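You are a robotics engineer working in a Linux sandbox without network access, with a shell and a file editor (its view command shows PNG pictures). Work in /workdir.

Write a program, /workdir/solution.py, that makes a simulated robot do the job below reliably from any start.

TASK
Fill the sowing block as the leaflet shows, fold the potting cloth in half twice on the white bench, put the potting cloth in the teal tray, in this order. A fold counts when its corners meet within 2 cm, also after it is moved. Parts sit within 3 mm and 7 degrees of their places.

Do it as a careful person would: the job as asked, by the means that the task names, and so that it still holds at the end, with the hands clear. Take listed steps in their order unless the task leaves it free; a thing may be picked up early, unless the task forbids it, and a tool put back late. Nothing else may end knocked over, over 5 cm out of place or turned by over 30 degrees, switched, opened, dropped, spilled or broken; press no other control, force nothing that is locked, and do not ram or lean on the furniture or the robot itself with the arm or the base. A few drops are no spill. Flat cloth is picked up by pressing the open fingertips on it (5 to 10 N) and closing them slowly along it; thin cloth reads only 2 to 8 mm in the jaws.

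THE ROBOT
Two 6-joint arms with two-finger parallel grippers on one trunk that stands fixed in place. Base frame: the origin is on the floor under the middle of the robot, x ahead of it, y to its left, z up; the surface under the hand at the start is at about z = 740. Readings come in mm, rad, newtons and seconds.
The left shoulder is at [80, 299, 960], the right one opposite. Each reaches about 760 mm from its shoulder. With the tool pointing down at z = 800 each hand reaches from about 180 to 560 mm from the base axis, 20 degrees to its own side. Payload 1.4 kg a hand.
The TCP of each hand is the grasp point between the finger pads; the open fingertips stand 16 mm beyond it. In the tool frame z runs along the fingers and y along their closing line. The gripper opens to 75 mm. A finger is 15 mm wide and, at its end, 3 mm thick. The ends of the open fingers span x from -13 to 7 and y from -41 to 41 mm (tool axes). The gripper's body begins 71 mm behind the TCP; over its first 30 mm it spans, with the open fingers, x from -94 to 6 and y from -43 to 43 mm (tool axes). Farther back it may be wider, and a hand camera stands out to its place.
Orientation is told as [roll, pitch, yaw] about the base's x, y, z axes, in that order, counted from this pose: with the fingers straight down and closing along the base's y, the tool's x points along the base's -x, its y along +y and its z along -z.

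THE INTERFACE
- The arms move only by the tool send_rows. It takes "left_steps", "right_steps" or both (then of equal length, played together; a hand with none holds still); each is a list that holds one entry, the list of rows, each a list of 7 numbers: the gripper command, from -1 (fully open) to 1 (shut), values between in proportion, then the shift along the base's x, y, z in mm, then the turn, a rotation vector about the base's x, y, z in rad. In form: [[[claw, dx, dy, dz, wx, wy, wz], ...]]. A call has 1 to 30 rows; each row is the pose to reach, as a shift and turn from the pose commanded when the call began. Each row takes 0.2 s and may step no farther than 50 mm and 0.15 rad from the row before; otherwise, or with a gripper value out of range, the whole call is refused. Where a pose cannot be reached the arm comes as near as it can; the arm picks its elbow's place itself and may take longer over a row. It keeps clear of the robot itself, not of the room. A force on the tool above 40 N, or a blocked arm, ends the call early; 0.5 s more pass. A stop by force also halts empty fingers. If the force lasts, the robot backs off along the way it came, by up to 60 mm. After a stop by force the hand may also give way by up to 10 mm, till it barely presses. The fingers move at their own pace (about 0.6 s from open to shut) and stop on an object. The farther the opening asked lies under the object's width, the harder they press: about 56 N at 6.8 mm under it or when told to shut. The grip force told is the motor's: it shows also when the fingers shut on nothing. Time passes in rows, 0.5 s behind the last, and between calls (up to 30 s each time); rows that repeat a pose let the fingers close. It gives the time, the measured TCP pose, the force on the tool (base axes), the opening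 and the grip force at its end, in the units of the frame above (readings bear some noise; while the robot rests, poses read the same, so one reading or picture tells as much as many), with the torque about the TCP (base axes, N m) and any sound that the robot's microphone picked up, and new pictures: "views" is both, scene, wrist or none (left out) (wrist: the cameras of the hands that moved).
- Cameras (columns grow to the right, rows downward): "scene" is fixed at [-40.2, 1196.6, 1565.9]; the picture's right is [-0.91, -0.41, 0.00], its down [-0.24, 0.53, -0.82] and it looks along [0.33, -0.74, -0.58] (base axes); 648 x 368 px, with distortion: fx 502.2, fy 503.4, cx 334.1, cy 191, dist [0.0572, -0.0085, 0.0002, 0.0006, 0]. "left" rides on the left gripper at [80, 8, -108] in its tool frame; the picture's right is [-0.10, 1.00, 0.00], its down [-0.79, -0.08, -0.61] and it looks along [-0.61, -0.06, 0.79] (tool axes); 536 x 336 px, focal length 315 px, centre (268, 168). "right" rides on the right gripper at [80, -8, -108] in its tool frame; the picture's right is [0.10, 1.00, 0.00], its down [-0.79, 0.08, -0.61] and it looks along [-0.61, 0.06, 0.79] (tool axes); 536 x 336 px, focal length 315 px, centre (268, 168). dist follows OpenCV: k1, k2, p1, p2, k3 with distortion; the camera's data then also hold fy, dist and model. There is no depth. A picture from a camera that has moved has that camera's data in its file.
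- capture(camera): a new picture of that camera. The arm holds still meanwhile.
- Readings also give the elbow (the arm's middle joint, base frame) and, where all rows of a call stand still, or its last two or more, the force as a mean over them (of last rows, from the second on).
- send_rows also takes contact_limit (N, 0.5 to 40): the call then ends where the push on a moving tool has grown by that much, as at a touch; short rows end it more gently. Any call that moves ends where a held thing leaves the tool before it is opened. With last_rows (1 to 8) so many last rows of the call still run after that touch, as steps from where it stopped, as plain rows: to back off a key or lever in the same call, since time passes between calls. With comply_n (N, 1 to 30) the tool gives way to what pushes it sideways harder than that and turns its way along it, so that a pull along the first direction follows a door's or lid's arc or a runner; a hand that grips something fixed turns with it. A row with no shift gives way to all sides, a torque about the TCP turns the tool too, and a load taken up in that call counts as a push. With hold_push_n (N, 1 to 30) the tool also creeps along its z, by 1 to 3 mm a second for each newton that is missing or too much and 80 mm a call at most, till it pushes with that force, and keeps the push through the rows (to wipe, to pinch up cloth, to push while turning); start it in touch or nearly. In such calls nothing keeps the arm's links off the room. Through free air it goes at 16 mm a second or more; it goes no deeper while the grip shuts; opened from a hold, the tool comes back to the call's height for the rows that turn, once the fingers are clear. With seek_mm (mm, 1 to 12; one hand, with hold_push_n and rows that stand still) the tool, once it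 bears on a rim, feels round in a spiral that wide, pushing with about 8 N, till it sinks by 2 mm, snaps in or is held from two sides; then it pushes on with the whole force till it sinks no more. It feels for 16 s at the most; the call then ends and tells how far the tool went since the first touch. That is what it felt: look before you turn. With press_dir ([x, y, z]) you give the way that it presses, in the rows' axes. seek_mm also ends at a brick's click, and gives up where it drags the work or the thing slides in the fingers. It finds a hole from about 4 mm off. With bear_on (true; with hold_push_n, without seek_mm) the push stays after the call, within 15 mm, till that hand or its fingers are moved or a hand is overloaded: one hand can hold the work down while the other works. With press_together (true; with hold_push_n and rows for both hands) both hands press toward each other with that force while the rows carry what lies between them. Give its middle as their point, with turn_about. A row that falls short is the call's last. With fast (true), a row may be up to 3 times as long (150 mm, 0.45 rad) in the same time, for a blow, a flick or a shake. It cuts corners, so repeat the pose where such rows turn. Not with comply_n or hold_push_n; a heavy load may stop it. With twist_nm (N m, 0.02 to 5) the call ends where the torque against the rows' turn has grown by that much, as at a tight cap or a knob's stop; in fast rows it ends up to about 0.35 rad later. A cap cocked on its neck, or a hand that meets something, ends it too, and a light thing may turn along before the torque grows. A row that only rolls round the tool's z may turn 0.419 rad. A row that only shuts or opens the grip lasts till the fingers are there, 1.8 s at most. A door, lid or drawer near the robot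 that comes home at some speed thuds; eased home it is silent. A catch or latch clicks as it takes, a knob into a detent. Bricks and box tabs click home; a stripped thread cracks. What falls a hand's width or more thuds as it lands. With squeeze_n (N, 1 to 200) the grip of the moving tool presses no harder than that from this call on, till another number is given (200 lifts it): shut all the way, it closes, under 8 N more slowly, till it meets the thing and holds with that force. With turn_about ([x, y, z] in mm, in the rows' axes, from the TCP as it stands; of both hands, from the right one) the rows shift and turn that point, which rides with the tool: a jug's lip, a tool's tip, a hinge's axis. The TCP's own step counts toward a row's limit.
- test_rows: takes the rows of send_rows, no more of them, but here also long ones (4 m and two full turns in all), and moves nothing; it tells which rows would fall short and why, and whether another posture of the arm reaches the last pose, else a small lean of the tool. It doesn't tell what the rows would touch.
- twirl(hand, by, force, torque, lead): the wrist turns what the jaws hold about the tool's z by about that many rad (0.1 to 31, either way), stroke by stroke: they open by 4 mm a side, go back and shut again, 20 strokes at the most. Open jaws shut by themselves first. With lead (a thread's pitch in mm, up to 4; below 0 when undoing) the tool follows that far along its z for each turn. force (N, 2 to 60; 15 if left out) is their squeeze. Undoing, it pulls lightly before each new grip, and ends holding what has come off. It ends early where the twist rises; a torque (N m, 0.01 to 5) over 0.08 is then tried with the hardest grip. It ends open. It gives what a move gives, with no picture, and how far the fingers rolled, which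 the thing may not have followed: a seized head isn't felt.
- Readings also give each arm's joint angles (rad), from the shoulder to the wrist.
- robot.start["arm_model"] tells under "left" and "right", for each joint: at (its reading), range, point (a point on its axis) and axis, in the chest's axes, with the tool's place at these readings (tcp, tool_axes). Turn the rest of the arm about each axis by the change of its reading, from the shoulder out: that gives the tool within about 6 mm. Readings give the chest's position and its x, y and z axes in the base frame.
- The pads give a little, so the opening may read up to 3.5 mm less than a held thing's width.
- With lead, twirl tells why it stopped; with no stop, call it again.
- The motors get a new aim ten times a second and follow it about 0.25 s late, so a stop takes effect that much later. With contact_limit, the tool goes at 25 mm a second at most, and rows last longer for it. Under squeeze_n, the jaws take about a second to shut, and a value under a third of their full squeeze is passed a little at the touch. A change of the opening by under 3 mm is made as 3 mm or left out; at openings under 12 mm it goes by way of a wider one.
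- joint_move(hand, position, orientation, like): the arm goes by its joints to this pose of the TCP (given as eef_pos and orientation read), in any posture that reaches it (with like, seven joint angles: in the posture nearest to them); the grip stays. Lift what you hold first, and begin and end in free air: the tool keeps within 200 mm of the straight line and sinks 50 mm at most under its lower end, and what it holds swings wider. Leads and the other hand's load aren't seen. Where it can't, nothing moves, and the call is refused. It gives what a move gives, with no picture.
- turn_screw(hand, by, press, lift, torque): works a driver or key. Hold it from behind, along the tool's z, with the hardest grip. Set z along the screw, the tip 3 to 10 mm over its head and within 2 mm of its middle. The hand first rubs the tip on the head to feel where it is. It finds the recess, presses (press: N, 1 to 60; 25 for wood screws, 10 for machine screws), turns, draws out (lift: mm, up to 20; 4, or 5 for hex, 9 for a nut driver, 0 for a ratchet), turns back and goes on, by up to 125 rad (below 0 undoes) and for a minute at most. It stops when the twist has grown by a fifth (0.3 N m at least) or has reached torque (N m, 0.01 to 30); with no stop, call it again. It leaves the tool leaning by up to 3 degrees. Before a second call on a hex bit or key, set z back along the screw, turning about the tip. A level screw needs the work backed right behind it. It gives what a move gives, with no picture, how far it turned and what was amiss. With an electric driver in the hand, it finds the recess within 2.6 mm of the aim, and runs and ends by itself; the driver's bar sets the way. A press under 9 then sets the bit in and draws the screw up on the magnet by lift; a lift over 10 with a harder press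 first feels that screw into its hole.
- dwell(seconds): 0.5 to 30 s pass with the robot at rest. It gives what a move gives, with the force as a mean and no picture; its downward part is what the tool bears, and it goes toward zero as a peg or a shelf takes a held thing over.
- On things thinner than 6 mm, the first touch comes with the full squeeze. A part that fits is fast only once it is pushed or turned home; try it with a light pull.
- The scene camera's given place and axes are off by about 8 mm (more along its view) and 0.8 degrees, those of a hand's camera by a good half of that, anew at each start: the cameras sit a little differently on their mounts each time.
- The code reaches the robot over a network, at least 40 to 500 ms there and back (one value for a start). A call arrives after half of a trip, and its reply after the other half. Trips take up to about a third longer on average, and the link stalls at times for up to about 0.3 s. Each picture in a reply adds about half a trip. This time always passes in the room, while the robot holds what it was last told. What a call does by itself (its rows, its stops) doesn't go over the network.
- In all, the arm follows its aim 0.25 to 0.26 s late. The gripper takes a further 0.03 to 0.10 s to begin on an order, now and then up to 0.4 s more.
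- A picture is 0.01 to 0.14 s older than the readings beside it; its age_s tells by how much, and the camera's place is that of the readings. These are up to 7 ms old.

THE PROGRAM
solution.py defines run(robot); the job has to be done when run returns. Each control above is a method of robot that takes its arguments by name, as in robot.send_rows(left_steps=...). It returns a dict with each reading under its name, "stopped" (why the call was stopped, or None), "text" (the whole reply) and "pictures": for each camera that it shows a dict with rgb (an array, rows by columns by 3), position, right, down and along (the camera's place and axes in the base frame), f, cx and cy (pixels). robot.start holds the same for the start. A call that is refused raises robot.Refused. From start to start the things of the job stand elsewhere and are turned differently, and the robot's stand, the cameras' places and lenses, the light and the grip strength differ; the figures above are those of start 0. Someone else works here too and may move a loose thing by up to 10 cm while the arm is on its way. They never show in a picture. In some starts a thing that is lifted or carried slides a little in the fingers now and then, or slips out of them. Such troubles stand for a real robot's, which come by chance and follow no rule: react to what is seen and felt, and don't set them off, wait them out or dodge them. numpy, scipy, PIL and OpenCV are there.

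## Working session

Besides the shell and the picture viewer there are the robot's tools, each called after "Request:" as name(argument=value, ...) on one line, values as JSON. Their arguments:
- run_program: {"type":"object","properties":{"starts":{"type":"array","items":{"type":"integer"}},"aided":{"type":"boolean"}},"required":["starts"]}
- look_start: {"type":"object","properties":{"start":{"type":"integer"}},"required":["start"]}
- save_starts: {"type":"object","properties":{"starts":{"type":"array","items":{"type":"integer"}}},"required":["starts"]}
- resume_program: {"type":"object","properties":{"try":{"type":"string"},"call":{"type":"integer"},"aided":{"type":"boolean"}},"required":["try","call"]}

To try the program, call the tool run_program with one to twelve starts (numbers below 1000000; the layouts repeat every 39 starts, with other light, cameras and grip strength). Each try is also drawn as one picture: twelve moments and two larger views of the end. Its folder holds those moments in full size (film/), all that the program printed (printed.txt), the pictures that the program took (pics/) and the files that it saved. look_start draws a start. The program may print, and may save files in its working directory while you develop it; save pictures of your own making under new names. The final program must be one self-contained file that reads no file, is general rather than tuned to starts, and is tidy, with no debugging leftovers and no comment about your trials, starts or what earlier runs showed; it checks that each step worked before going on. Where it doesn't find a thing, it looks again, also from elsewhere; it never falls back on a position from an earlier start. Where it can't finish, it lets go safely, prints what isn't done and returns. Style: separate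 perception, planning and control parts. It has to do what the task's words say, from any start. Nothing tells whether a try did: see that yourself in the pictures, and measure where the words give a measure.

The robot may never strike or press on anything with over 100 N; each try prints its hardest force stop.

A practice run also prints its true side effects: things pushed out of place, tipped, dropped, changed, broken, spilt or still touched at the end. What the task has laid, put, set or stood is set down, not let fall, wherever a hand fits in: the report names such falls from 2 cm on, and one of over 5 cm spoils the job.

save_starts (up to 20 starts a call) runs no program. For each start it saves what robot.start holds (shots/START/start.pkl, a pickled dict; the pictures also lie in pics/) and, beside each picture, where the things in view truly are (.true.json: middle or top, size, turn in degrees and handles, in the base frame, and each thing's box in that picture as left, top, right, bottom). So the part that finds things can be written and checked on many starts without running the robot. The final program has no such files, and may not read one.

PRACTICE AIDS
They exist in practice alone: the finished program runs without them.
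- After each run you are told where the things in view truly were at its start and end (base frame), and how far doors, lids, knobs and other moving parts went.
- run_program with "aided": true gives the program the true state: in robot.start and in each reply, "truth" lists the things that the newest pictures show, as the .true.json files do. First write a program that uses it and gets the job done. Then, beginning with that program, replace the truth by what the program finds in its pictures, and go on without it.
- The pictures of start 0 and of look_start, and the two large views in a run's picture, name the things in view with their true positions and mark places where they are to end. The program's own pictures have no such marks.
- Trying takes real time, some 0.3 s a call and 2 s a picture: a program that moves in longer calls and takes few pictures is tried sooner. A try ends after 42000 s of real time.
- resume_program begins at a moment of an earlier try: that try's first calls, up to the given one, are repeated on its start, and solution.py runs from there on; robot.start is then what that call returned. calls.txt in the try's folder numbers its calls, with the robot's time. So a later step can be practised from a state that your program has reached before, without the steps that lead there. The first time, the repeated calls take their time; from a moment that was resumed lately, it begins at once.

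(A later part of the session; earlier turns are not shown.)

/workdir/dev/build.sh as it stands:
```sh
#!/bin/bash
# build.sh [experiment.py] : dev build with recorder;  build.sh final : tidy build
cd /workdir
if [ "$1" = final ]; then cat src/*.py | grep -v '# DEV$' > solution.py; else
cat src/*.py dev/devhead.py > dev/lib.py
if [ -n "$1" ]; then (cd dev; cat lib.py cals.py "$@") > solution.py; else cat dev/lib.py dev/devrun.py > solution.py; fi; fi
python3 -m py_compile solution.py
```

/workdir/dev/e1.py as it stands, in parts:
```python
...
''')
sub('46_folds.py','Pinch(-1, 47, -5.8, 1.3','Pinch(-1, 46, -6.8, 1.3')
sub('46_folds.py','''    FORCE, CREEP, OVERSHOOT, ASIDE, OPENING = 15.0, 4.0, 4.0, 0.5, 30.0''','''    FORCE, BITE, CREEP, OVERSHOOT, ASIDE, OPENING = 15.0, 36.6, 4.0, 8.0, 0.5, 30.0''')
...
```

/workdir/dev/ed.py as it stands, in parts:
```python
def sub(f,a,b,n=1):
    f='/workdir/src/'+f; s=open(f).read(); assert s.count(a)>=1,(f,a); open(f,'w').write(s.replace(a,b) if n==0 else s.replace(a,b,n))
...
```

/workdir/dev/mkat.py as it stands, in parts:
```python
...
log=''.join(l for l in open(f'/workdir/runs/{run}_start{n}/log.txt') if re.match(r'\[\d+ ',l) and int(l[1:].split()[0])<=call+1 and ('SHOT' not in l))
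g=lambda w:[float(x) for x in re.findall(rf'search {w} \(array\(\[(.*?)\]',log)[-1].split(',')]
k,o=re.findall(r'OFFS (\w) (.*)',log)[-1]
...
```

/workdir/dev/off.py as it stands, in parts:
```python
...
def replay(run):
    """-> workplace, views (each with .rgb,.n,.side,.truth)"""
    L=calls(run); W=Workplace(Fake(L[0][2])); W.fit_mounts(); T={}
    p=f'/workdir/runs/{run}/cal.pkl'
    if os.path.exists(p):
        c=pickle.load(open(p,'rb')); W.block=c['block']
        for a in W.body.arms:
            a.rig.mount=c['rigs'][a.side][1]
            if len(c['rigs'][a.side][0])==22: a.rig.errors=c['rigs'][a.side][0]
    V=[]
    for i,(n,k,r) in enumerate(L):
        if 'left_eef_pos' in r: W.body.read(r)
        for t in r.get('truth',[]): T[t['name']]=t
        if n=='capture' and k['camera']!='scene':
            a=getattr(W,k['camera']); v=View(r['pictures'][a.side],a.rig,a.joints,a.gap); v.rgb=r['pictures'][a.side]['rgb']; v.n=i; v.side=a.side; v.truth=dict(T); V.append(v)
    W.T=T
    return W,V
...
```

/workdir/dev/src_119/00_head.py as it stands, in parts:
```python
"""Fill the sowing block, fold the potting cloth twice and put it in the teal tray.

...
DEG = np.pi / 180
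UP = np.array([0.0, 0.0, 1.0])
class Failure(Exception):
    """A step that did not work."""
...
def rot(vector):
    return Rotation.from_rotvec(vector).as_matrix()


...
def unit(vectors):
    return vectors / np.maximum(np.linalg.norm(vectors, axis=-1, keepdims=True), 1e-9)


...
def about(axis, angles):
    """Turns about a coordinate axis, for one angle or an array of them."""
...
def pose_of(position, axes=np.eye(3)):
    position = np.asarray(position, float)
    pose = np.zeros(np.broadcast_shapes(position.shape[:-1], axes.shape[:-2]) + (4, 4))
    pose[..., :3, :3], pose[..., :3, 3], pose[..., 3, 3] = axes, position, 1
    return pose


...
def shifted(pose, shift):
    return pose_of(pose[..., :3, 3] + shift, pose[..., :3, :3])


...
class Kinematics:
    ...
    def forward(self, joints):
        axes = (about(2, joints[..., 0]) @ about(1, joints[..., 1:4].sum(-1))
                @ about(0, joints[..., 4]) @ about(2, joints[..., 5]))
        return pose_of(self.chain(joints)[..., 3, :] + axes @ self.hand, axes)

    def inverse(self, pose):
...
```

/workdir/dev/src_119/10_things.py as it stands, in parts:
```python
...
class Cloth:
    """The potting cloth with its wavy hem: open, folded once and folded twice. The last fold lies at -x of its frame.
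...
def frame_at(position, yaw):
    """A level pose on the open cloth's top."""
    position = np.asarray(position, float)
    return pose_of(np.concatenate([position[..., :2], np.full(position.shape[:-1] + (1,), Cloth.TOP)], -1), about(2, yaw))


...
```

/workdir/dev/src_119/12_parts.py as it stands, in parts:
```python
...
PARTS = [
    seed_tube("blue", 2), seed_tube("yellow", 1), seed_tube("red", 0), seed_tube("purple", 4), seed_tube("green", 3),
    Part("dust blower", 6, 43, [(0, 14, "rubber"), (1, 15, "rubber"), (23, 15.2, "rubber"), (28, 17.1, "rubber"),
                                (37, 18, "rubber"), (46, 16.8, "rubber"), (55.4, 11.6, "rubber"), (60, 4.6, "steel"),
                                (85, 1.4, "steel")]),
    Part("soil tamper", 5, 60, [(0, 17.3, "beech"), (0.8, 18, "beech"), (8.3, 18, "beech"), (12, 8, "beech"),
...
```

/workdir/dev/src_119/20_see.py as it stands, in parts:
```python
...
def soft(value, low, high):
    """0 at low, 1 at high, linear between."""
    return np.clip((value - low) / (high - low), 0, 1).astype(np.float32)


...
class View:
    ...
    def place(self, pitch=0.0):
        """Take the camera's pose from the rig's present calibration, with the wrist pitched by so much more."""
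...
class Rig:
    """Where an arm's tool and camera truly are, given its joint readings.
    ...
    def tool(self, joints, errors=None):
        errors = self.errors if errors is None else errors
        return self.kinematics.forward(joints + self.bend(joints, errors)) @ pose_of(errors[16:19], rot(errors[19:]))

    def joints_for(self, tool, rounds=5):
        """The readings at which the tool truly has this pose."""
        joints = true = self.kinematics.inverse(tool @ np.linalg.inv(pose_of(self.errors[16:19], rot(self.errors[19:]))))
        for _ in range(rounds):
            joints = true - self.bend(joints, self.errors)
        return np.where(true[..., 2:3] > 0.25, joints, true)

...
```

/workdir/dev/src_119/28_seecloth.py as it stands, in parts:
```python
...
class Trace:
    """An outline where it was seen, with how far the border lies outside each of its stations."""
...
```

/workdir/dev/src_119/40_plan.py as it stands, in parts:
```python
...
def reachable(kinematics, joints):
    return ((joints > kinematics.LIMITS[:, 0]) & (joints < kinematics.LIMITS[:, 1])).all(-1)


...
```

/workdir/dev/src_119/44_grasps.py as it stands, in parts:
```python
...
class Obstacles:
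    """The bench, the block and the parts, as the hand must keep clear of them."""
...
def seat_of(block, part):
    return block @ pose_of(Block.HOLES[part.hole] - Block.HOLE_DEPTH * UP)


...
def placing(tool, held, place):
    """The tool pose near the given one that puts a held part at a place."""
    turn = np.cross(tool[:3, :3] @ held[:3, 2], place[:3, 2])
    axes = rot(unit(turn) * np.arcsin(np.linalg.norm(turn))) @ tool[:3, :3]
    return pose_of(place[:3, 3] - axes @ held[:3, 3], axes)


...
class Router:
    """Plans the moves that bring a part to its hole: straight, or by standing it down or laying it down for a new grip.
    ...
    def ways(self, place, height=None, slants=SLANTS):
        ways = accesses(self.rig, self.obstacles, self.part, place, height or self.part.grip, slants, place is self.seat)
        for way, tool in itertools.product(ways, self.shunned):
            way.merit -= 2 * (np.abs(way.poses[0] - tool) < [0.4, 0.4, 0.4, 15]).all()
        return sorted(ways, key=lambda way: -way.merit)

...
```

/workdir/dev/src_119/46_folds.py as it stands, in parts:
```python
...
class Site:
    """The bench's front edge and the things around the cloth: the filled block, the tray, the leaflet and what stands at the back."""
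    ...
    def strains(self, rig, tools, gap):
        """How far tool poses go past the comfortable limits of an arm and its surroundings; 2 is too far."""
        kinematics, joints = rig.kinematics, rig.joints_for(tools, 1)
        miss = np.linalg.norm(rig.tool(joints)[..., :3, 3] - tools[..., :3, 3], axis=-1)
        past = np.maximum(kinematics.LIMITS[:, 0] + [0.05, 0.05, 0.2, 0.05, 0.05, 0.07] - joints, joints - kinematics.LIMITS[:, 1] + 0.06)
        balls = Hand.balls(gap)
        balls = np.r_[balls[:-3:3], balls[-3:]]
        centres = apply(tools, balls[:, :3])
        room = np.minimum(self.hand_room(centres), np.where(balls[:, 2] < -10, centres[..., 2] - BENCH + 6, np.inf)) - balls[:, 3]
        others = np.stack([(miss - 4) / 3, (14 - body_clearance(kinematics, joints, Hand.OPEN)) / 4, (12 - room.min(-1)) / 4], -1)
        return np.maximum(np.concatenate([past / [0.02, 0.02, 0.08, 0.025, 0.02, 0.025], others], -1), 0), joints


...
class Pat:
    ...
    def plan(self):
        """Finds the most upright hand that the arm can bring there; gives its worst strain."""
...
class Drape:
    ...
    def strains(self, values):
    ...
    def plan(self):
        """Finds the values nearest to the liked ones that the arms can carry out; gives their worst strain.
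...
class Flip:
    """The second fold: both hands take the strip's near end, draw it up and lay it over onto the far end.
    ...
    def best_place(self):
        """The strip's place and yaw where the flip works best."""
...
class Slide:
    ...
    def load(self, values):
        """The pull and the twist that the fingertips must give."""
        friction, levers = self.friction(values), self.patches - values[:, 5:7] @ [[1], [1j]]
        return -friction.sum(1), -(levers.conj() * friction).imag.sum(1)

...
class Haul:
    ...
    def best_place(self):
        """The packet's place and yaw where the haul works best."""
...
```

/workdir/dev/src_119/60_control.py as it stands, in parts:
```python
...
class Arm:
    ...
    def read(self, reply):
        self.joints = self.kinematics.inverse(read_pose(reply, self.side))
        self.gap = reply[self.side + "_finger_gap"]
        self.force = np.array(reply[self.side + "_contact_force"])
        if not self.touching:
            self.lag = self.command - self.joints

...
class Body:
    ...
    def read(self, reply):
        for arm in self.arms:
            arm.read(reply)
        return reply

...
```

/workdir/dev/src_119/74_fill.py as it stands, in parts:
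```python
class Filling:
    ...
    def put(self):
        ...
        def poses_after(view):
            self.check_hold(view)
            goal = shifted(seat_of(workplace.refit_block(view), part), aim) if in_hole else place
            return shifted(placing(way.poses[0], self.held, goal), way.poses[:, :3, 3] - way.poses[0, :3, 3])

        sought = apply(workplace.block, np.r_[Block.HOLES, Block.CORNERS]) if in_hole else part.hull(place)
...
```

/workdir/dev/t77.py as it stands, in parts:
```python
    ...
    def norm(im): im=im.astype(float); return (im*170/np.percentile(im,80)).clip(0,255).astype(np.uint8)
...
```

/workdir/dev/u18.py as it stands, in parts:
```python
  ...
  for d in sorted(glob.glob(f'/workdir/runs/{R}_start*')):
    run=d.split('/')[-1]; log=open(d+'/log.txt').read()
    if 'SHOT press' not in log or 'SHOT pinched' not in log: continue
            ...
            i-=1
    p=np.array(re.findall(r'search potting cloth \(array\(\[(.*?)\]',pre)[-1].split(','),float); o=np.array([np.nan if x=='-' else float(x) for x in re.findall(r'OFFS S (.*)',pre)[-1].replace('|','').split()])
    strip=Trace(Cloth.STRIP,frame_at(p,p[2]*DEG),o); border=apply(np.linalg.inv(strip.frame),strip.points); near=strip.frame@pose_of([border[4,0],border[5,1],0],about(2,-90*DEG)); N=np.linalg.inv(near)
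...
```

```bash
cd /workdir/dev; cat > u19.py <<'E'
from off import *; import re
d='/workdir/runs/119_start331'; log=open(d+'/log.txt').read(); cal=pickle.load(open(d+'/cal.pkl','rb')); rigs=[]
for s in('left','right'):
    r=Rig(cal['start'],s); r.errors,r.mount=cal['rigs'][s]; rigs.append(r)
g=lambda w:np.array(re.findall(rf'search {w} \(array\(\[(.*?)\]',log)[-1].split(','),float)
t,p=g('teal tray'),g('potting cloth'); print(re.findall(r'OFFS S (.*)',log)[:3]); o=np.array([np.nan if x=='-' else float(x) for x in re.findall(r'OFFS S (.*)',log)[-1].replace('|','').split()])
site=Site(303,cal['block'],frame_at(t,t[2]*DEG)@pose_of(-UP)); strip=Trace(Cloth.STRIP,frame_at(p,p[2]*DEG),o)
f=Flip(site,rigs,strip); print(f.plan()); s=f.strains(f.values[None])[0]; print(len(s),[(i,round(x,1)) for i,x in enumerate(s) if x>1]); print(f.best_place(),f.strains(f.values[None]).max())
print([np.round(r.errors[:8],3) for r in rigs])
E
python3 u19.py
```

```text
['0 - - 1 -2 | 6 4 0 0 0 | 1 -3 -3 0 8 | 3 1 -1 1 2', '-1 -1 6 1 0 | 3 0 -2 -2 -1 | 1 -2 -3 1 7 | 5 0 -2 -2 -2', '-4 -3 5 1 0 | 4 1 -2 -2 -1 | 1 -6 -3 -1 8 | 4 0 -2 -1 -1']
7.000000000000001
281 [(209, np.float64(1.1)), (227, np.float64(7.0)), (231, np.float64(1.1)), (236, np.float64(7.0)), (240, np.float64(1.2)), (245, np.float64(7.0)), (246, np.float64(1.4)), (249, np.float64(1.8))]
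[518.36  53.6    1.67] 7.000000000000001
[array([15.23, -1.15,  0.73, -0.  , -0.01,  0.  ,  0.  , -0.  ]), array([-13.88,   2.08,   4.45,  -0.  ,  -0.01,   0.  ,   0.  ,  -0.  ])]
```

```bash
cd /workdir; cat src/44_grasps.py; sed -n '/^class Kinematics/,/^class Lens/p' src/00_head.py src/10_things.py src/20_see.py | head -75; sed -n '/^class Rig/,/^    def fit_mount/p' src/20_see.py; sed -n '/^def comfort/,/^def /p;/^def reachable/,/^def /p' src/40_plan.py
```

```text
# ======================================================================================================
# Planning: taking and placing parts
# ======================================================================================================

SLANTS = np.arange(-140, 141, 5) * DEG


class Obstacles:
    """The bench, the block and the parts, as the hand must keep clear of them."""

    def __init__(self, block, places):
        self.block, self.places = block, places

    def clearance(self, tools, balls, with_block=True):
        """Least room around balls that ride with each tool pose."""
        centres = apply(tools, balls[:, :3]).reshape(-1, 3)
        room = np.full(len(centres), 60.0)
        low = np.flatnonzero(centres[:, 2] - np.resize(balls[:, 3], len(centres)) < BENCH + 120)
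        centres = centres[low]
        if with_block:
            room[low] = np.minimum(centres[:, 2] - BENCH + 4, Block.distance(apply(np.linalg.inv(self.block), centres)) + 6)
        for part, pose in self.places.items():
            near = np.flatnonzero(np.linalg.norm(centres - apply(pose, [0, 0, 40]), axis=1) < 110)
            distance = part.distance(apply(np.linalg.inv(pose), centres[near]))
            room[low[near]] = np.minimum(room[low[near]], distance)
        room = room.reshape(tools.shape[:-2] + (-1,))
        return np.where(room < 60, room - balls[:, 3], 60).min(-1)


@dataclass(eq=False)
class Access:
    """A way for the hand to a part's place: tool poses from the place up to where the part can be carried."""

    poses: np.ndarray
    slant: float
    gap: float
    room: float
    merit: float


def jaw_gap(part, height):
    """The width of the part where fingers with their TCP at this height touch it."""
    return 2 * part.radius(np.linspace(height - Hand.TIP, height + 35, 30)).max()


def accesses(rig, obstacles, part, place, height, slants, in_hole=False):
    """The free ways to a place, for a part held at this height and at these slants to the fingers."""
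    axis, grip = place[:3, 2], apply(place, [0, 0, height])
    grip[2] = max(grip[2], BENCH + Hand.TIP + 3)
    bearing = heading(grip - rig.kinematics.base)
    if axis[2] > 0.95:
        yaws = bearing + np.arange(-130, 131, 10) * DEG
    else:
        yaws = heading(axis) + np.array([0, np.pi])
    slant, yaw, backing = grid_of(slants, yaws, (-0.65, -0.3, 0, 0.35, 0.8)).T
    tilt = slant - np.arctan2(about(2, yaw)[..., 0] @ axis, axis[2])
    keep = (np.abs(tilt - 5 * DEG) < 58 * DEG) & (np.abs(backing - tilt) < 0.45)
    slant, yaw, backing, tilt = (values[keep] for values in (slant, yaw, backing, tilt))
    ahead = about(2, yaw)[..., 0]
    straight = Block.HOLE_DEPTH + 7 if in_hole else 8
    rise = CARRY_HEIGHT - part.hull(place)[:, 2].min() + 2
    rises = np.r_[0, straight / 2, np.linspace(straight, rise, 6)]
    backs = np.maximum(rises - straight, 0)[:, None] * backing[:, None, None] * ahead[:, None]
    tools = tool_pose(grip + rises[:, None] * UP - backs, yaw[:, None], tilt[:, None])
    joints = rig.joints_for(tools, 2)
    keep = reachable(rig.kinematics, joints).all(1)
    tools, joints, slant, yaw, backing, tilt = (values[keep] for values in (tools, joints, slant, yaw, backing, tilt))
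    if not len(tools):
        return []
    body_room = body_clearance(rig.kinematics, joints).min(1)
    load_room = obstacles.clearance(pose_of(tools[:, 2:, :3, 3] - grip), part.balls(place), with_block=False).min(1)
    comfort = (3 * soft(joints[..., 2].min(1), 0.36, 0.7) + 2 * soft(np.abs(joints[..., 5]).max(1), 1.93, 1.6)
               + 8 * soft(body_room, 0, 25) - 1.2 * np.abs(wrap(yaw - bearing)) - 3 * np.abs(backing - tilt)
               - 3 * np.abs(tilt - 0.1) - 6 * soft(np.abs(tilt), 0.5, 1.0))
    found = []
    for spare, worth in ((18, 0), (11, -2.5)):
        gap = jaw_gap(part, height) + spare
        rooms = np.minimum(obstacles.clearance(tools, Hand.balls(gap)).min(1), load_room + 2)
        merits = np.minimum(rooms, 12) + np.minimum(rooms, 25) / 8 + comfort + worth
        found += [Access(tools[k], slant[k], gap, rooms[k], merits[k]) for k in np.flatnonzero((rooms > 3) & (body_room > 4))]
    return found


def onward(sources, targets):
    """The sources whose slant one of the targets shares, those with the best pair first."""
    best = {access.slant: access.merit for access in reversed(targets)}
    return sorted((access for access in sources if access.slant in best),
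                  key=lambda access: -2 * min(access.merit, best[access.slant]) - access.merit - best[access.slant])


def seat_of(block, part):
    return block @ pose_of(Block.HOLES[part.hole] - Block.HOLE_DEPTH * UP)


def centred(held, height):
    """A part's pose in the tool frame once the jaws have pushed its axis into their middle plane."""
    axis = unit(held[:3, 2] * [1, 0, 1])
    return pose_of(apply(held, height * UP) * [1, 0, 1] - height * axis, about(1, np.arctan2(axis[0], axis[2])))


def placing(tool, held, place):
    """The tool pose near the given one that puts a held part at a place."""
    turn = np.cross(tool[:3, :3] @ held[:3, 2], place[:3, 2])
    axes = rot(unit(turn) * np.arcsin(np.linalg.norm(turn))) @ tool[:3, :3]
    return pose_of(place[:3, 3] - axes @ held[:3, 3], axes)


def free_spots(obstacles, rig, avoided=(), count=3):
    """Places on the bare bench, in easy reach, where a part can be stood for a new grip."""
    spots = grid_of(np.arange(330, 561, 15), np.arange(150, 511, 15), [BENCH])
    local = apply(np.linalg.inv(obstacles.block), spots)
    room = np.where(spots[:, 0] < obstacles.block[0, 3], Block.distance(local), 0)
    for pose in obstacles.places.values():
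        room = np.minimum(room, segment_distance(spots, pose[:3, 3], apply(pose, [0, 0, 80])) - 15)
    for point in avoided:
        room = np.minimum(room, np.linalg.norm(spots - point, axis=1) - 90)
    reach = np.linalg.norm((spots - rig.kinematics.base)[:, :2], axis=1)
    return peaks(pose_of(spots), np.minimum(room, 80) - np.abs(reach - 340) / 4 + 200, count, 50)


class Router:
    """Plans the moves that bring a part to its hole: straight, or by standing it down or laying it down for a new grip.

    Ways that end near one of the shunned tool poses count less.
    """

    def __init__(self, rig, obstacles, part, shunned):
        self.rig, self.obstacles, self.part, self.shunned = rig, obstacles, part, shunned
        self.seat = seat_of(obstacles.block, part)

    def ways(self, place, height=None, slants=SLANTS):
        ways = accesses(self.rig, self.obstacles, self.part, place, height or self.part.grip, slants, place is self.seat)
        for way, tool in itertools.product(ways, self.shunned):
            way.merit -= 2 * (np.abs(way.poses[0] - tool) < [0.4, 0.4, 0.4, 15]).all()
        return sorted(ways, key=lambda way: -way.merit)

    def goals(self, aside_from=None):
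        """Places with their ways, nearest to the job's end first; only spots on the bench when it is to go aside from a point."""
        spots = free_spots(self.obstacles, self.rig, [] if aside_from is None else [aside_from])
        seats, stands = self.ways(self.seat), []
        if aside_from is None:
            yield self.seat, seats
        for spot in spots:
            ways = self.ways(spot)
            if onward(ways, seats):
                stands += ways
                yield spot, ways
        for spot, yaw in itertools.product(spots[:2], np.arange(4) * np.pi / 2):
            place = spot @ pose_of([0, 0, 0], about(2, yaw)) @ self.part.lying()
            ways = self.ways(place)
            if onward(ways, sorted(stands, key=lambda way: -way.merit)):
                yield place, ways

    def takes(self, place, aside_from=None):
        """Ways to take the part from its place, best first."""
        sources = self.ways(place)
        for _, targets in self.goals(aside_from) if sources else ():
            yield from onward(sources, targets)[:12]

    def puts(self, held, aside_from=None):
        """Places to put the held part, and ways there, best first."""
        axis = held[:3, 2]
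        for place, _ in self.goals(aside_from):
            for way in self.ways(place, -held[:3, 3] @ axis, [np.arctan2(-axis[0], -axis[2])])[:12]:
                yield place, way
class Kinematics:
    """An arm as heading, shoulder, elbow, wrist pitch, wrist swing and roll; works on stacks of poses."""

    LIMITS = np.array([[-2.4, 2.4], [-1.45, 1.95], [0.36, 2.7], [-1.2, 1.72], [-1.45, 1.45], [-1.93, 1.93]])

    def __init__(self, start, side):
        model = start["arm_model"][side]
        points, axes = np.array(model["point"]), np.array(model["axis"])
        wrist = points[5] + axes[5] * ((points[6] - points[5]) @ axes[5])
        self.base = np.array(start["chest position"]) + [points[0, 0], points[0, 1], points[1, 2]]
        self.setback = np.linalg.norm((points[1] - points[0])[:2])
        self.links = np.linalg.norm([points[3] - points[1], points[4] - points[3], wrist - points[4]], axis=1)
        self.hand = np.array(model["tool_axes"]) @ (model["tcp"] - wrist)

    def chain(self, joints):
        """The places of shoulder, elbow, wrist pitch joint and wrist centre."""
        pitch = np.cumsum(joints[..., 1:4], -1)
        zero = np.zeros_like(pitch[..., :1])
        out = self.setback + np.cumsum(np.concatenate([zero, self.links * np.sin(pitch)], -1), -1)
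        up = np.cumsum(np.concatenate([zero, self.links * np.cos(pitch)], -1), -1)
        return self.base + np.stack([out * np.cos(joints[..., :1]), out * np.sin(joints[..., :1]), up], -1)

    def forward(self, joints):
        axes = (about(2, joints[..., 0]) @ about(1, joints[..., 1:4].sum(-1))
                @ about(0, joints[..., 4]) @ about(2, joints[..., 5]))
        return pose_of(self.chain(joints)[..., 3, :] + axes @ self.hand, axes)

    def inverse(self, pose):
        wrist = apply(pose, -self.hand) - self.base
        bearing = heading(wrist)
        axes = about(2, -bearing) @ pose[..., :3, :3]
        pitch = np.arctan2(axes[..., 0, 2], axes[..., 2, 2]) % (2 * np.pi)
        swing = -np.arcsin(np.clip(axes[..., 1, 2], -1, 1))
        roll = np.arctan2(axes[..., 1, 0], axes[..., 1, 1])
        upper, fore, last = self.links
        out = np.hypot(wrist[..., 0], wrist[..., 1]) - self.setback - last * np.sin(pitch)
        up = wrist[..., 2] - last * np.cos(pitch)
        elbow = np.arccos(np.clip((out**2 + up**2 - upper**2 - fore**2) / (2 * upper * fore), -1, 1))
        shoulder = np.arctan2(out, up) - np.arctan2(fore * np.sin(elbow), upper + fore * np.cos(elbow))
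        return np.stack([bearing, shoulder, elbow, pitch - shoulder - elbow, swing, roll], -1)

    def levers(self, joints):
        """How hard the hand's weight turns each joint, in units of a 300 mm lever."""
        pose, chain = self.forward(joints), self.chain(joints)
        arms = apply(pose, [-44.0, 0.0, -130.0])[..., None, :] - chain
        plane = about(2, joints[..., 0])
        swing_axis = (plane @ about(1, joints[..., 1:4].sum(-1)))[..., 0]
        axes = np.stack([plane[..., 1]] * 3 + [swing_axis], -2)
        levers = np.zeros(joints.shape)
        levers[..., 1:5] = (np.cross(arms, -UP) * axes).sum(-1) / 300
        return levers


# ======================================================================================================
# The things: hand, block and parts
# ======================================================================================================

BENCH = 740.0
TRUNK_MIDDLE, TRUNK_HALF = np.array([0.0, 0.0, 827.0]), np.array([160.0, 430.0, 33.0])


def line_points(start, end, step):
    """Points along a line, away from its ends, and its direction at each."""
    start, end = np.asarray(start, float), np.asarray(end, float)
    count = max(2, int(np.linalg.norm(end - start) / step))
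    shares = np.arange(1, count + 1)[:, None] / (count + 1)
    return start + (end - start) * shares, np.tile(unit(end - start), (count, 1))


def box_distance(points, half):
    """Distance from points to a box around the origin; below zero inside."""
    beyond = np.abs(points) - half
    return np.linalg.norm(np.maximum(beyond, 0), axis=-1) + np.minimum(beyond.max(-1), 0)


class Rig:
    """Where an arm's tool and camera truly are, given its joint readings.

    The errors are a shift and turn of the workspace, which the joints follow only so far, joint offsets, sag under
    the hand's weight, and a shift and turn of the tool. The tool's place reads about true at the workspace's middle.
    """

    USUAL = np.r_[0, 0, 2, np.array([0, -0.5, 0, *[0] * 6, 0.25, 0.25, 0.8, 0.4]) * DEG, 0.7, 0, -1.1, 0, 0, 0]
    SPREAD = np.r_[12, 8, 3, np.array([0.3, 0.5, 1, 1, 0.3, 0.3, 2.8, 1.5, 3, 0.3, 0.4, 0.6, 0.7]) * DEG, [0.8] * 3, [0.25 * DEG] * 3]
    FOLLOWED = 0.15

    def __init__(self, start, side):
        picture = start["pictures"][side]
        self.kinematics, self.lens = Kinematics(start, side), Lens(picture)
        self.middle = np.array([400, self.kinematics.base[1], 850])
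        self.errors = self.USUAL
        self.white = np.full(3, 180.0, np.float32)
        axes = rot(rotvec(np.array([picture["right"], picture["down"], picture["along"]]).T))
        self.mount = np.linalg.inv(read_pose(start, side)) @ pose_of(picture["position"], axes)

    def bend(self, joints, errors):
        kinematics, small = self.kinematics, 1e-3
        move = pose_of(self.middle + small * errors[:3], rot(small * errors[3:6])) @ pose_of(-self.middle)
        follow = (kinematics.inverse(move @ kinematics.forward(joints)) - joints) / small
        follow *= self.FOLLOWED / np.maximum(np.abs(follow).max(-1, keepdims=True), self.FOLLOWED)
        return follow + errors[6:12] + kinematics.levers(joints) * np.r_[0, errors[12:16], 0]

    def tool(self, joints, errors=None):
        errors = self.errors if errors is None else errors
        return self.kinematics.forward(joints + self.bend(joints, errors)) @ pose_of(errors[16:19], rot(errors[19:]))

    def joints_for(self, tool, rounds=5):
        """The readings at which the tool truly has this pose."""
        joints = true = self.kinematics.inverse(tool @ np.linalg.inv(pose_of(self.errors[16:19], rot(self.errors[19:]))))
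        for _ in range(rounds):
            joints = true - self.bend(joints, self.errors)
        return np.where(true[..., 2:3] > 0.25, joints, true)

    def fit_mount(self, view):
def reachable(kinematics, joints):
    return ((joints > kinematics.LIMITS[:, 0]) & (joints < kinematics.LIMITS[:, 1])).all(-1)


def segment_distance(points, start, end):
```

```bash
cd /workdir/dev; cat > e2.py <<'E'
from ed import *
sub('20_see.py','true[..., 2:3] > 0.25','true[..., 2:3] > self.FOLLOWED')
sub('46_folds.py','''        miss = np.linalg.norm(rig.tool(joints)[..., :3, 3] - tools[..., :3, 3], axis=-1)
        past = np.maximum(kinematics.LIMITS[:, 0] + [0.05, 0.05, 0.2, 0.05, 0.05, 0.07] - joints, joints - kinematics.LIMITS[:, 1] + 0.06)
''','''        past = np.maximum(kinematics.LIMITS[:, 0] + [0.05, 0.05, 0.2, 0.05, 0.05, 0.07] - joints, joints - kinematics.LIMITS[:, 1] + 0.06)
        past[..., 2] += (joints[..., 2] == 0) * np.linalg.norm((kinematics.forward(joints) - tools)[..., :3, 3], axis=-1) / 25
''')
sub('46_folds.py','np.stack([(miss - 4) / 3, (14 - body','np.stack([(14 - body')
sub('44_grasps.py','''def accesses(rig''','''def slack_of(rig, tools):
    """The joints along ways of tool poses, and how far the elbow at least stays bent on each; zero where one is out of reach."""
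    joints = rig.joints_for(tools, 2)
    elbow = np.minimum(joints[..., 2], rig.kinematics.inverse(tools)[..., 2])
    return joints, (elbow * (elbow > 0.32) * reachable(rig.kinematics, joints)).min(-1)


def accesses(rig''')
sub('44_grasps.py','''    joints = rig.joints_for(tools, 2)
    keep = reachable(rig.kinematics, joints).all(1)
    tools, joints, slant, yaw, backing, tilt = (values[keep] for values in (tools, joints, slant, yaw, backing, tilt))
''','''    joints, slack = slack_of(rig, tools)
    tools, joints, slant, yaw, backing, tilt, slack = (values[slack > 0] for values in (tools, joints, slant, yaw, backing, tilt, slack))
''')
sub('44_grasps.py','''    comfort = (3 * soft(joints[..., 2].min(1), 0.36, 0.7) + 2''','''    comfort = (3 * soft(slack, 0.36, 0.7) + 3 * soft(slack, 0.32, 0.48) + 2''')
sub('44_grasps.py','''def placing(tool, held, place):
    """The tool pose near the given one that puts a held part at a place."""
    turn = np.cross(tool[:3, :3] @ held[:3, 2], place[:3, 2])
    axes = rot(unit(turn) * np.arcsin(np.linalg.norm(turn))) @ tool[:3, :3]
    return pose_of(place[:3, 3] - axes @ held[:3, 3], axes)
''','''def placing(tools, held, place):
    """The tool poses near the given ones whose first puts a held part at a place."""
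    turn = np.cross(tools[0, :3, :3] @ held[:3, 2], place[:3, 2])
    axes = rot(unit(turn) * np.arcsin(np.linalg.norm(turn))) @ tools[0, :3, :3]
    return shifted(pose_of(place[:3, 3] - axes @ held[:3, 3], axes), tools[:, :3, 3] - tools[0, :3, 3])
''')
sub('44_grasps.py','''[np.arctan2(-axis[0], -axis[2])])[:12]:
                yield place, way''','''[np.arctan2(-axis[0], -axis[2])])[:12]:
                if slack_of(self.rig, placing(way.poses, held, place))[1]:
                    yield place, way''')
sub('74_fill.py','''            return shifted(placing(way.poses[0], self.held, goal), way.poses[:, :3, 3] - way.poses[0, :3, 3])
''','''            poses = placing(way.poses, self.held, goal)
            if arm.kinematics.inverse(poses[:3])[:, 2].min() < 0.2:
                raise Failure(f"the place of the {part.name} is out of reach")
            return poses
''')
E
PYTHONPATH=. python3 e2.py; grep -n "placing(" ../src/*.py | cut -c1-120; python3 u19.py | tail -4; cat > u20.py <<'E'
from off import *
purple=[p for p in PARTS if 'purple' in p.name][0]
for d in sorted(glob.glob('/workdir/runs/119_start*/cal.pkl'))[:8]:
    cal=pickle.load(open(d,'rb')); r=Rig(cal['start'],'left'); r.errors,r.mount=cal['rigs']['left']; out=[]
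    for x,y,a in((676,299,-73),(700,310,-76),(728,325,-80)):
        B=pose_of([x,y,cal['block'][2,3]],about(2,a*DEG))
        if seat_of(B,purple)[0,3]<x: B=B@pose_of([0,0,0],about(2,np.pi))
        R=Router(r,Obstacles(B,{}),purple,[]); w=R.ways(R.seat); out.append((R.seat[:2,3].round().tolist(),len(w),w and (round(w[0].slant/DEG),round(float(slack_of(r,w[0].poses)[1]),2))))
    print(out)
E
python3 u20.py; cat dry.sh; cat u10.py
```

```text
../src/44_grasps.py:109:def placing(tools, held, place):
../src/44_grasps.py:173:                if slack_of(self.rig, placing(way.poses, held, place))[1]:
../src/74_fill.py:115:            poses = placing(way.poses, self.held, goal)
0.7924370974000033
253 []
[504.61 -63.73   1.57] 0.18843725654995314
[array([15.23, -1.15,  0.73, -0.  , -0.01,  0.  ,  0.  , -0.  ]), array([-13.88,   2.08,   4.45,  -0.  ,  -0.01,   0.  ,   0.  ,  -0.  ])]
[([735.0, 210.0], 24, (55, 0.63)), ([754.0, 218.0], 12, (60, 0.6)), ([775.0, 230.0], 0, [])]
[([735.0, 210.0], 24, (55, 0.63)), ([754.0, 218.0], 12, (60, 0.6)), ([775.0, 230.0], 0, [])]
[([735.0, 210.0], 24, (55, 0.64)), ([754.0, 218.0], 12, (60, 0.6)), ([775.0, 230.0], 0, [])]
[([735.0, 210.0], 28, (55, 0.64)), ([754.0, 218.0], 12, (60, 0.6)), ([775.0, 230.0], 0, [])]
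[([735.0, 210.0], 24, (55, 0.63)), ([754.0, 218.0], 12, (60, 0.6)), ([775.0, 230.0], 0, [])]
[([735.0, 210.0], 28, (55, 0.64)), ([754.0, 218.0], 12, (60, 0.6)), ([775.0, 230.0], 0, [])]
[([735.0, 210.0], 22, (60, 0.75)), ([754.0, 218.0], 6, (60, 0.53)), ([775.0, 230.0], 0, [])]
[([735.0, 210.0], 24, (55, 0.63)), ([754.0, 218.0], 12, (60, 0.6)), ([775.0, 230.0], 0, [])]
#!/bin/bash
cd /workdir/dev; echo "$@" | tr ' ' '\n' | xargs -P 2 -I{} sh -c 'K=drape,flip,haul,slide,pat OMP_NUM_THREADS=1 OPENBLAS_NUM_THREADS=1 python3 fake.py {} > /tmp/fk_{}.txt 2>&1'
python3 - "$@" <<'P'
import re,sys
for i in sys.argv[1:]:
    t=open(f'/tmp/fk_{i}.txt').read()
    for w,k in (('drape','D'),('flip','F')): t=re.sub(w+r' ([\d.]+) \[([^,]*),([^,]*),([^,]*),[^\]]*\]',k+r'\1(\2\3\4)',t)
    t=re.sub(r'haul (\d\d+\.\d|[3-9]\.\d) \[[^\]]*\] \|','',t); t=re.sub(r'flip inf False \||CLOSE [\d ]* (10|9) \|','',t)
    t=re.sub(r'slide (\d) ([\d.]+) \[[^\]]*\] \[[^\]]*\]',r's\1:\2',t)
    print(re.sub(r' +',' ',t.strip().replace(',',''))[-300:])
P
from u8 import *
import time
for n in sorted(D)[int(sys.argv[1])::2]:
  if len(sys.argv)>2 and str(n) not in sys.argv[2].split(','): continue
  d=D[n]; site=Site(d['edge'],d['block'],d['tray'])
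  for dy in (-10,10):
    c=Trace(Cloth.STRIP,shifted(d['strip'],[0,dy,0]),np.zeros(20)); goal=d['goal']; leeway=[12,12,5*DEG]; out=f"{n} from {I(place_of(c.frame)[:2])} goal {I(goal[:2])}"; t=time.time()
    for k in range(3):
        s,strain=best_slide(site,rigs,c,goal,leeway); v=s.values; b=s.buckling(v[None])[0]
        out+=f" | {'LR'[rigs.index(s.rig)]} {strain:.1f} {I(v[[0,1,2,5,6]]/[1,1,DEG,1,1])} b {b[0]:.1f} {b[1]:.1f} tw {I(25*s.dislikes(v[None])[0,0])} d {I((heading(v[:2]-s.place[:2])-(v[2]+s.place[2])/2)/DEG)}"
        c=Trace(Cloth.STRIP,frame_at(v,v[2]),np.zeros(20))
        if v[2]>70*DEG: break
    if k or s.rig is rigs[0] or b.max()>0.1 or np.linalg.norm(v[:2]-goal[:2])>70: print(out,'%ds'%(time.time()-t),flush=True)
```

```bash
cd /workdir/dev; echo "" > devrun.py; ./build.sh; rm -rf ../__pycache__; time timeout 570 ./dry.sh $(seq 0 38)
```

```text
0 [ 460. -376. -57.] D0.2(307 -26 -1) |s0:0.5 |F7.2(197 8 -13) |s1:0.3 |F0.4(329 -38 -3) |s1:0.1 |haul 0.5 [321 -128 99 4 1 16 22 40 16] |236
1 [ 492. -460. -71.] D0.3(304 -99 1) |s1:0.3 |F0.4(290 -73 -11) |s1:0.1 |haul 0.5 [406 -212 87 7 4 22 30 40 10] |197
2 [ 562. -343. -69.] D0.8(319 -24 1) |s1:1.3 |F1.6(361 66 -17) |s1:0.1 |F0.4(347 19 -5) |s1:0.1 |haul 0.9 [473 -98 90 6 3 25 33 40 15] |222
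3 [ 581. -505. -109.] D0.6(309 -49 1) |s1:0.1 |F0.4(339 41 -13) |s1:0.1 |haul 2.2 [602 -250 59 7 14 26 35 38 16] |s1:0.1 |haul 1.0 [651 -248 70 3 2 22 29 38 17] |227
4 [ 618. -393. -75.] D5.1(318 -5 1) |s1:0.0 |D0.1(318 -28 1) |s1:1.3 |F1.4(365 57 -16) |s1:0.1 |F0.4(358 46 -6) |s1:0.1 |haul 0.8 [536 -137 84 9 4 30 45 41 15] |231
5 [ 561. -403. -100.] D6.9(310 -66 0) |s1:0.1 |D1.0(307 -66 1) |s1:0.7 |F0.6(326 4 -13) |s1:0.7 |haul 2.7 [551 -146 54 9 13 26 25 39 17] |s1:0.1 |haul 1.9 [608 -156 65 2 3 15 20 38 19] |237
6 [ 467. -382. -116.] D0.2(307 -21 -1) |s0:0.1 |s1:1.3 |F0.4(342 7 -15) |s1:1.1 |haul 1.8 [522 -125 57 7 14 17 11 38 21] |s1:0.1 |haul 1.4 [554 -133 70 1 3 5 5 37 21] |257
7 [ 419. -475. -95.] D1.2(311 -54 1) |s0:0.0 |D0.1(306 -35 1) |s1:0.1 |F0.4(337 47 -14) |s1:0.1 |haul 0.6 [423 -195 67 6 7 8 12 40 18] |224
8 [ 539. -360. -84.] D0.1(307 -39 1) |s1:0.2 |F0.4(340 54 -16) |s1:0.1 |haul 0.7 [487 -102 79 7 8 22 24 39 17] |199
9 [ 490. -358. -101.] D0.1(307 -15 1) |s1:1.3 |F0.4(337 56 -16) |s1:0.1 |haul 1.6 [503 -99 68 7 9 15 8 38 19] |s1:0.1 |haul 0.8 [534 -93 77 1 2 7 6 38 21] |214
10 [ 594. -419. -84.] D14.4(325 -55 1) |s1:0.0 |D0.1(317 -34 0) |s1:1.2 |F1.7(366 57 -17) |s1:0.1 |F0.4(355 47 -6) |s1:0.1 |haul 0.8 [541 -155 79 8 7 27 37 40 12] |233
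11 [ 582. -432. -78.] D0.1(308 -35 1) |s1:0.1 |F0.4(336 45 -14) |s1:0.1 |haul 1.0 [506 -174 81 10 6 32 44 40 16] |199
12 [ 624. -404. -89.] D0.4(319 -40 1) |s1:1.2 |F1.7(365 54 -17) |s1:0.1 |F0.4(355 40 -5) |s1:0.1 |haul 1.1 [611 -148 68 9 6 30 38 40 16] |219
13 [ 611. -352. -95.] D9.0(320 -29 1) |s1:0.0 |D0.1(319 -28 1) |s1:1.3 |F1.2(360 57 -14) |s1:0.1 |F0.4(346 15 -3) |s1:0.3 |haul 1.4 [573 -90 76 8 13 25 32 37 17] |s1:0.1 |haul 0.9 [600 -79 89 3 3 20 27 39 18] |265
14 [ 449. -399. -76.] D0.1(307 -35 1) |s1:1.1 |F0.4(321 -7 -10) |s1:0.1 |haul 0.6 [386 -143 84 5 4 16 15 40 18] |195
15 [ 487. -422. -123.] D1.1(306 -56 -2) |s0:0.0 |D1.0(310 -55 -2) |s1:1.2 |F0.3(292 -23 -11) |s1:0.7 |s1:0.1 |haul 1.5 [588 -177 67 2 5 3 4 37 21] |241
16 [ 497. -458. -101.] D0.2(304 -72 1) |s1:0.1 |F0.4(315 -64 -11) |s1:0.4 |haul 0.9 [518 -198 63 5 9 23 19 39 18] |199
17 [ 577. -361. -120.] D0.7(306 -23 1) |s1:0.7 |F0.4(337 71 -19) |s1:0.9 |s1:0.1 |haul 1.3 [651 -100 70 4 7 9 10 38 21] |220
18 [ 428. -447. -106.] D0.2(309 -70 2) |s1:0.1 |F0.4(325 -23 -18) |s1:0.1 |haul 1.7 [460 -190 65 4 11 14 10 38 20] |s1:0.0 |haul 0.8 [493 -186 74 1 2 6 5 38 21] |213
19 [ 565. -404. -120.] D1.1(317 -35 0) |s1:0.0 |D0.1(317 -33 0) |s1:1.2 |F1.6(366 56 -17) |s1:0.1 |F0.4(355 47 -6) |s1:0.8 |haul 1.0 [650 -150 49 7 13 15 15 38 20] |235
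20 [ 443. -328. -88.] D0.1(306 -5 0) |s1:0.3 |F0.4(351 108 -16) |s1:0.1 |haul 0.8 [410 -59 79 5 7 12 8 39 21] |197
21 [ 469. -364. -122.] D0.1(308 5 0) |s1:0.3 |F0.4(350 85 -13) |s1:0.2 |haul 2.0 [559 -121 52 6 12 16 11 37 21] |s1:0.1 |haul 1.0 [601 -131 58 1 2 6 5 38 21] |226
22 [ 417. -391. -106.] D0.1(308 -33 1) |s1:0.1 |F0.4(332 29 -15) |s1:0.1 |haul 1.1 [460 -131 64 5 8 11 8 38 21] |192
23 [ 640. -447. -96.] D11.6(318 -45 0) |s1:0.0 |D0.1(319 -29 1) |s1:1.2 |F1.6(365 57 -17) |s1:0.1 |F0.4(356 44 -6) |s1:0.1 |haul 1.4 [649 -197 59 10 8 36 43 39 18] |s1:0.1 |haul 0.8 [694 -191 70 2 -3 31 37 39 21] |264
24 [ 399. -340. -90.] D0.1(307 -16 1) |s0:0.0 |s1:1.1 |s1:1.0 |F0.2(320 -54 7) |s1:0.3 |haul 0.8 [400 -65 76 3 4 7 6 40 21] |244
25 [ 503. -412. -76.] D1.0(305 -57 1) |s0:0.0 |D1.0(307 -58 1) |s1:0.8 |F0.4(303 -6 -12) |s1:0.1 |haul 0.8 [443 -157 80 7 4 18 25 40 15] |221
26 [ 475. -295. -91.] D4.0(322 28 -1) |s1:0.0 |D0.2(319 27 -1) |s1:0.6 |F0.8(380 147 -15) |s1:0.1 |haul 0.8 [464 -27 73 5 7 13 9 39 21] |219
27 [ 436. -298. -105.] D0.1(308 37 -1) |s1:1.2 |F0.4(345 129 -17) |s1:0.1 |haul 1.0 [475 -37 63 5 9 14 10 38 21] |197
28 [ 482. -312. -113.] D0.1(308 46 -1) |s0:0.1 |s1:0.8 |F0.4(316 71 -14) |s1:0.8 |haul 1.0 [531 -46 58 7 13 11 8 38 21] |221
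29 [ 571. -371. -63.] D0.1(308 -33 1) |s1:0.1 |F0.4(339 50 -16) |s1:0.1 |haul 1.1 [460 -128 89 8 2 30 41 40 13] |197
30 [ 526. -365. -91.] D0.6(288 -44 6) |s1:0.9 |F0.2(303 36 -14) |s1:0.1 |haul 1.7 [489 -111 76 8 11 16 19 38 17] |s1:0.0 |haul 0.8 [512 -94 90 1 1 18 16 40 19] |217
31 [ 477. -388. -67.] D0.1(307 -32 1) |s1:0.1 |F0.4(339 55 -17) |s1:0.7 |haul 0.5 [379 -127 89 5 2 15 21 40 15] |195
32 [ 563. -353. -95.] D0.1(307 -21 1) |s1:0.3 |F0.4(334 59 -16) |s1:0.2 |haul 1.1 [552 -96 69 8 10 23 23 38 18] |196
33 [ 389. -402. -95.] D0.2(302 -47 4) |s1:0.1 |F0.3(328 40 -14) |s1:0.1 |haul 0.8 [392 -131 72 5 7 12 9 39 21] |196
34 [ 488. -444. -74.] D0.1(308 -35 1) |s1:0.1 |F0.4(327 -1 -14) |s1:0.1 |haul 0.5 [408 -184 85 6 4 19 26 40 13] |194
35 [ 642. -395. -97.] D0.2(319 -35 1) |s1:1.2 |F1.6(366 55 -17) |s1:0.1 |F0.4(355 44 -6) |s1:0.2 |haul 1.4 [645 -146 60 11 10 35 38 39 17] |s1:0.1 |haul 1.2 [687 -141 71 3 -1 28 33 38 19] |240
36 [ 344. -428. -83.] D0.2(307 -48 1) |s1:0.1 |F0.4(318 -25 -14) |s0:0.1 |haul 0.7 [302 -148 80 4 5 -4 2 36 19] |204
37 [ 513. -425. -58.] D0.2(307 -58 1) |s1:0.1 |F0.2(324 8 -11) |s1:0.1 |haul 0.6 [371 -185 97 7 2 27 37 40 9] |196
38 [ 565. -406. -94.] D0.1(306 -35 1) |s1:0.1 |F0.4(336 52 -17) |s1:0.1 |haul 0.9 [545 -148 70 9 11 28 28 39 16] |194
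real	9m25.575s
user	16m30.690s
sys	1m44.993s
```

```bash
cd /workdir/dev; ./build.sh y1.py && python3 -c "
import ast;ast.parse(open('/workdir/solution.py').read());print('ok')"; tail -1 ../solution.py | cut -c1-80
```

```text
ok
    SHOT=shot; _run(robot); say('END')
```

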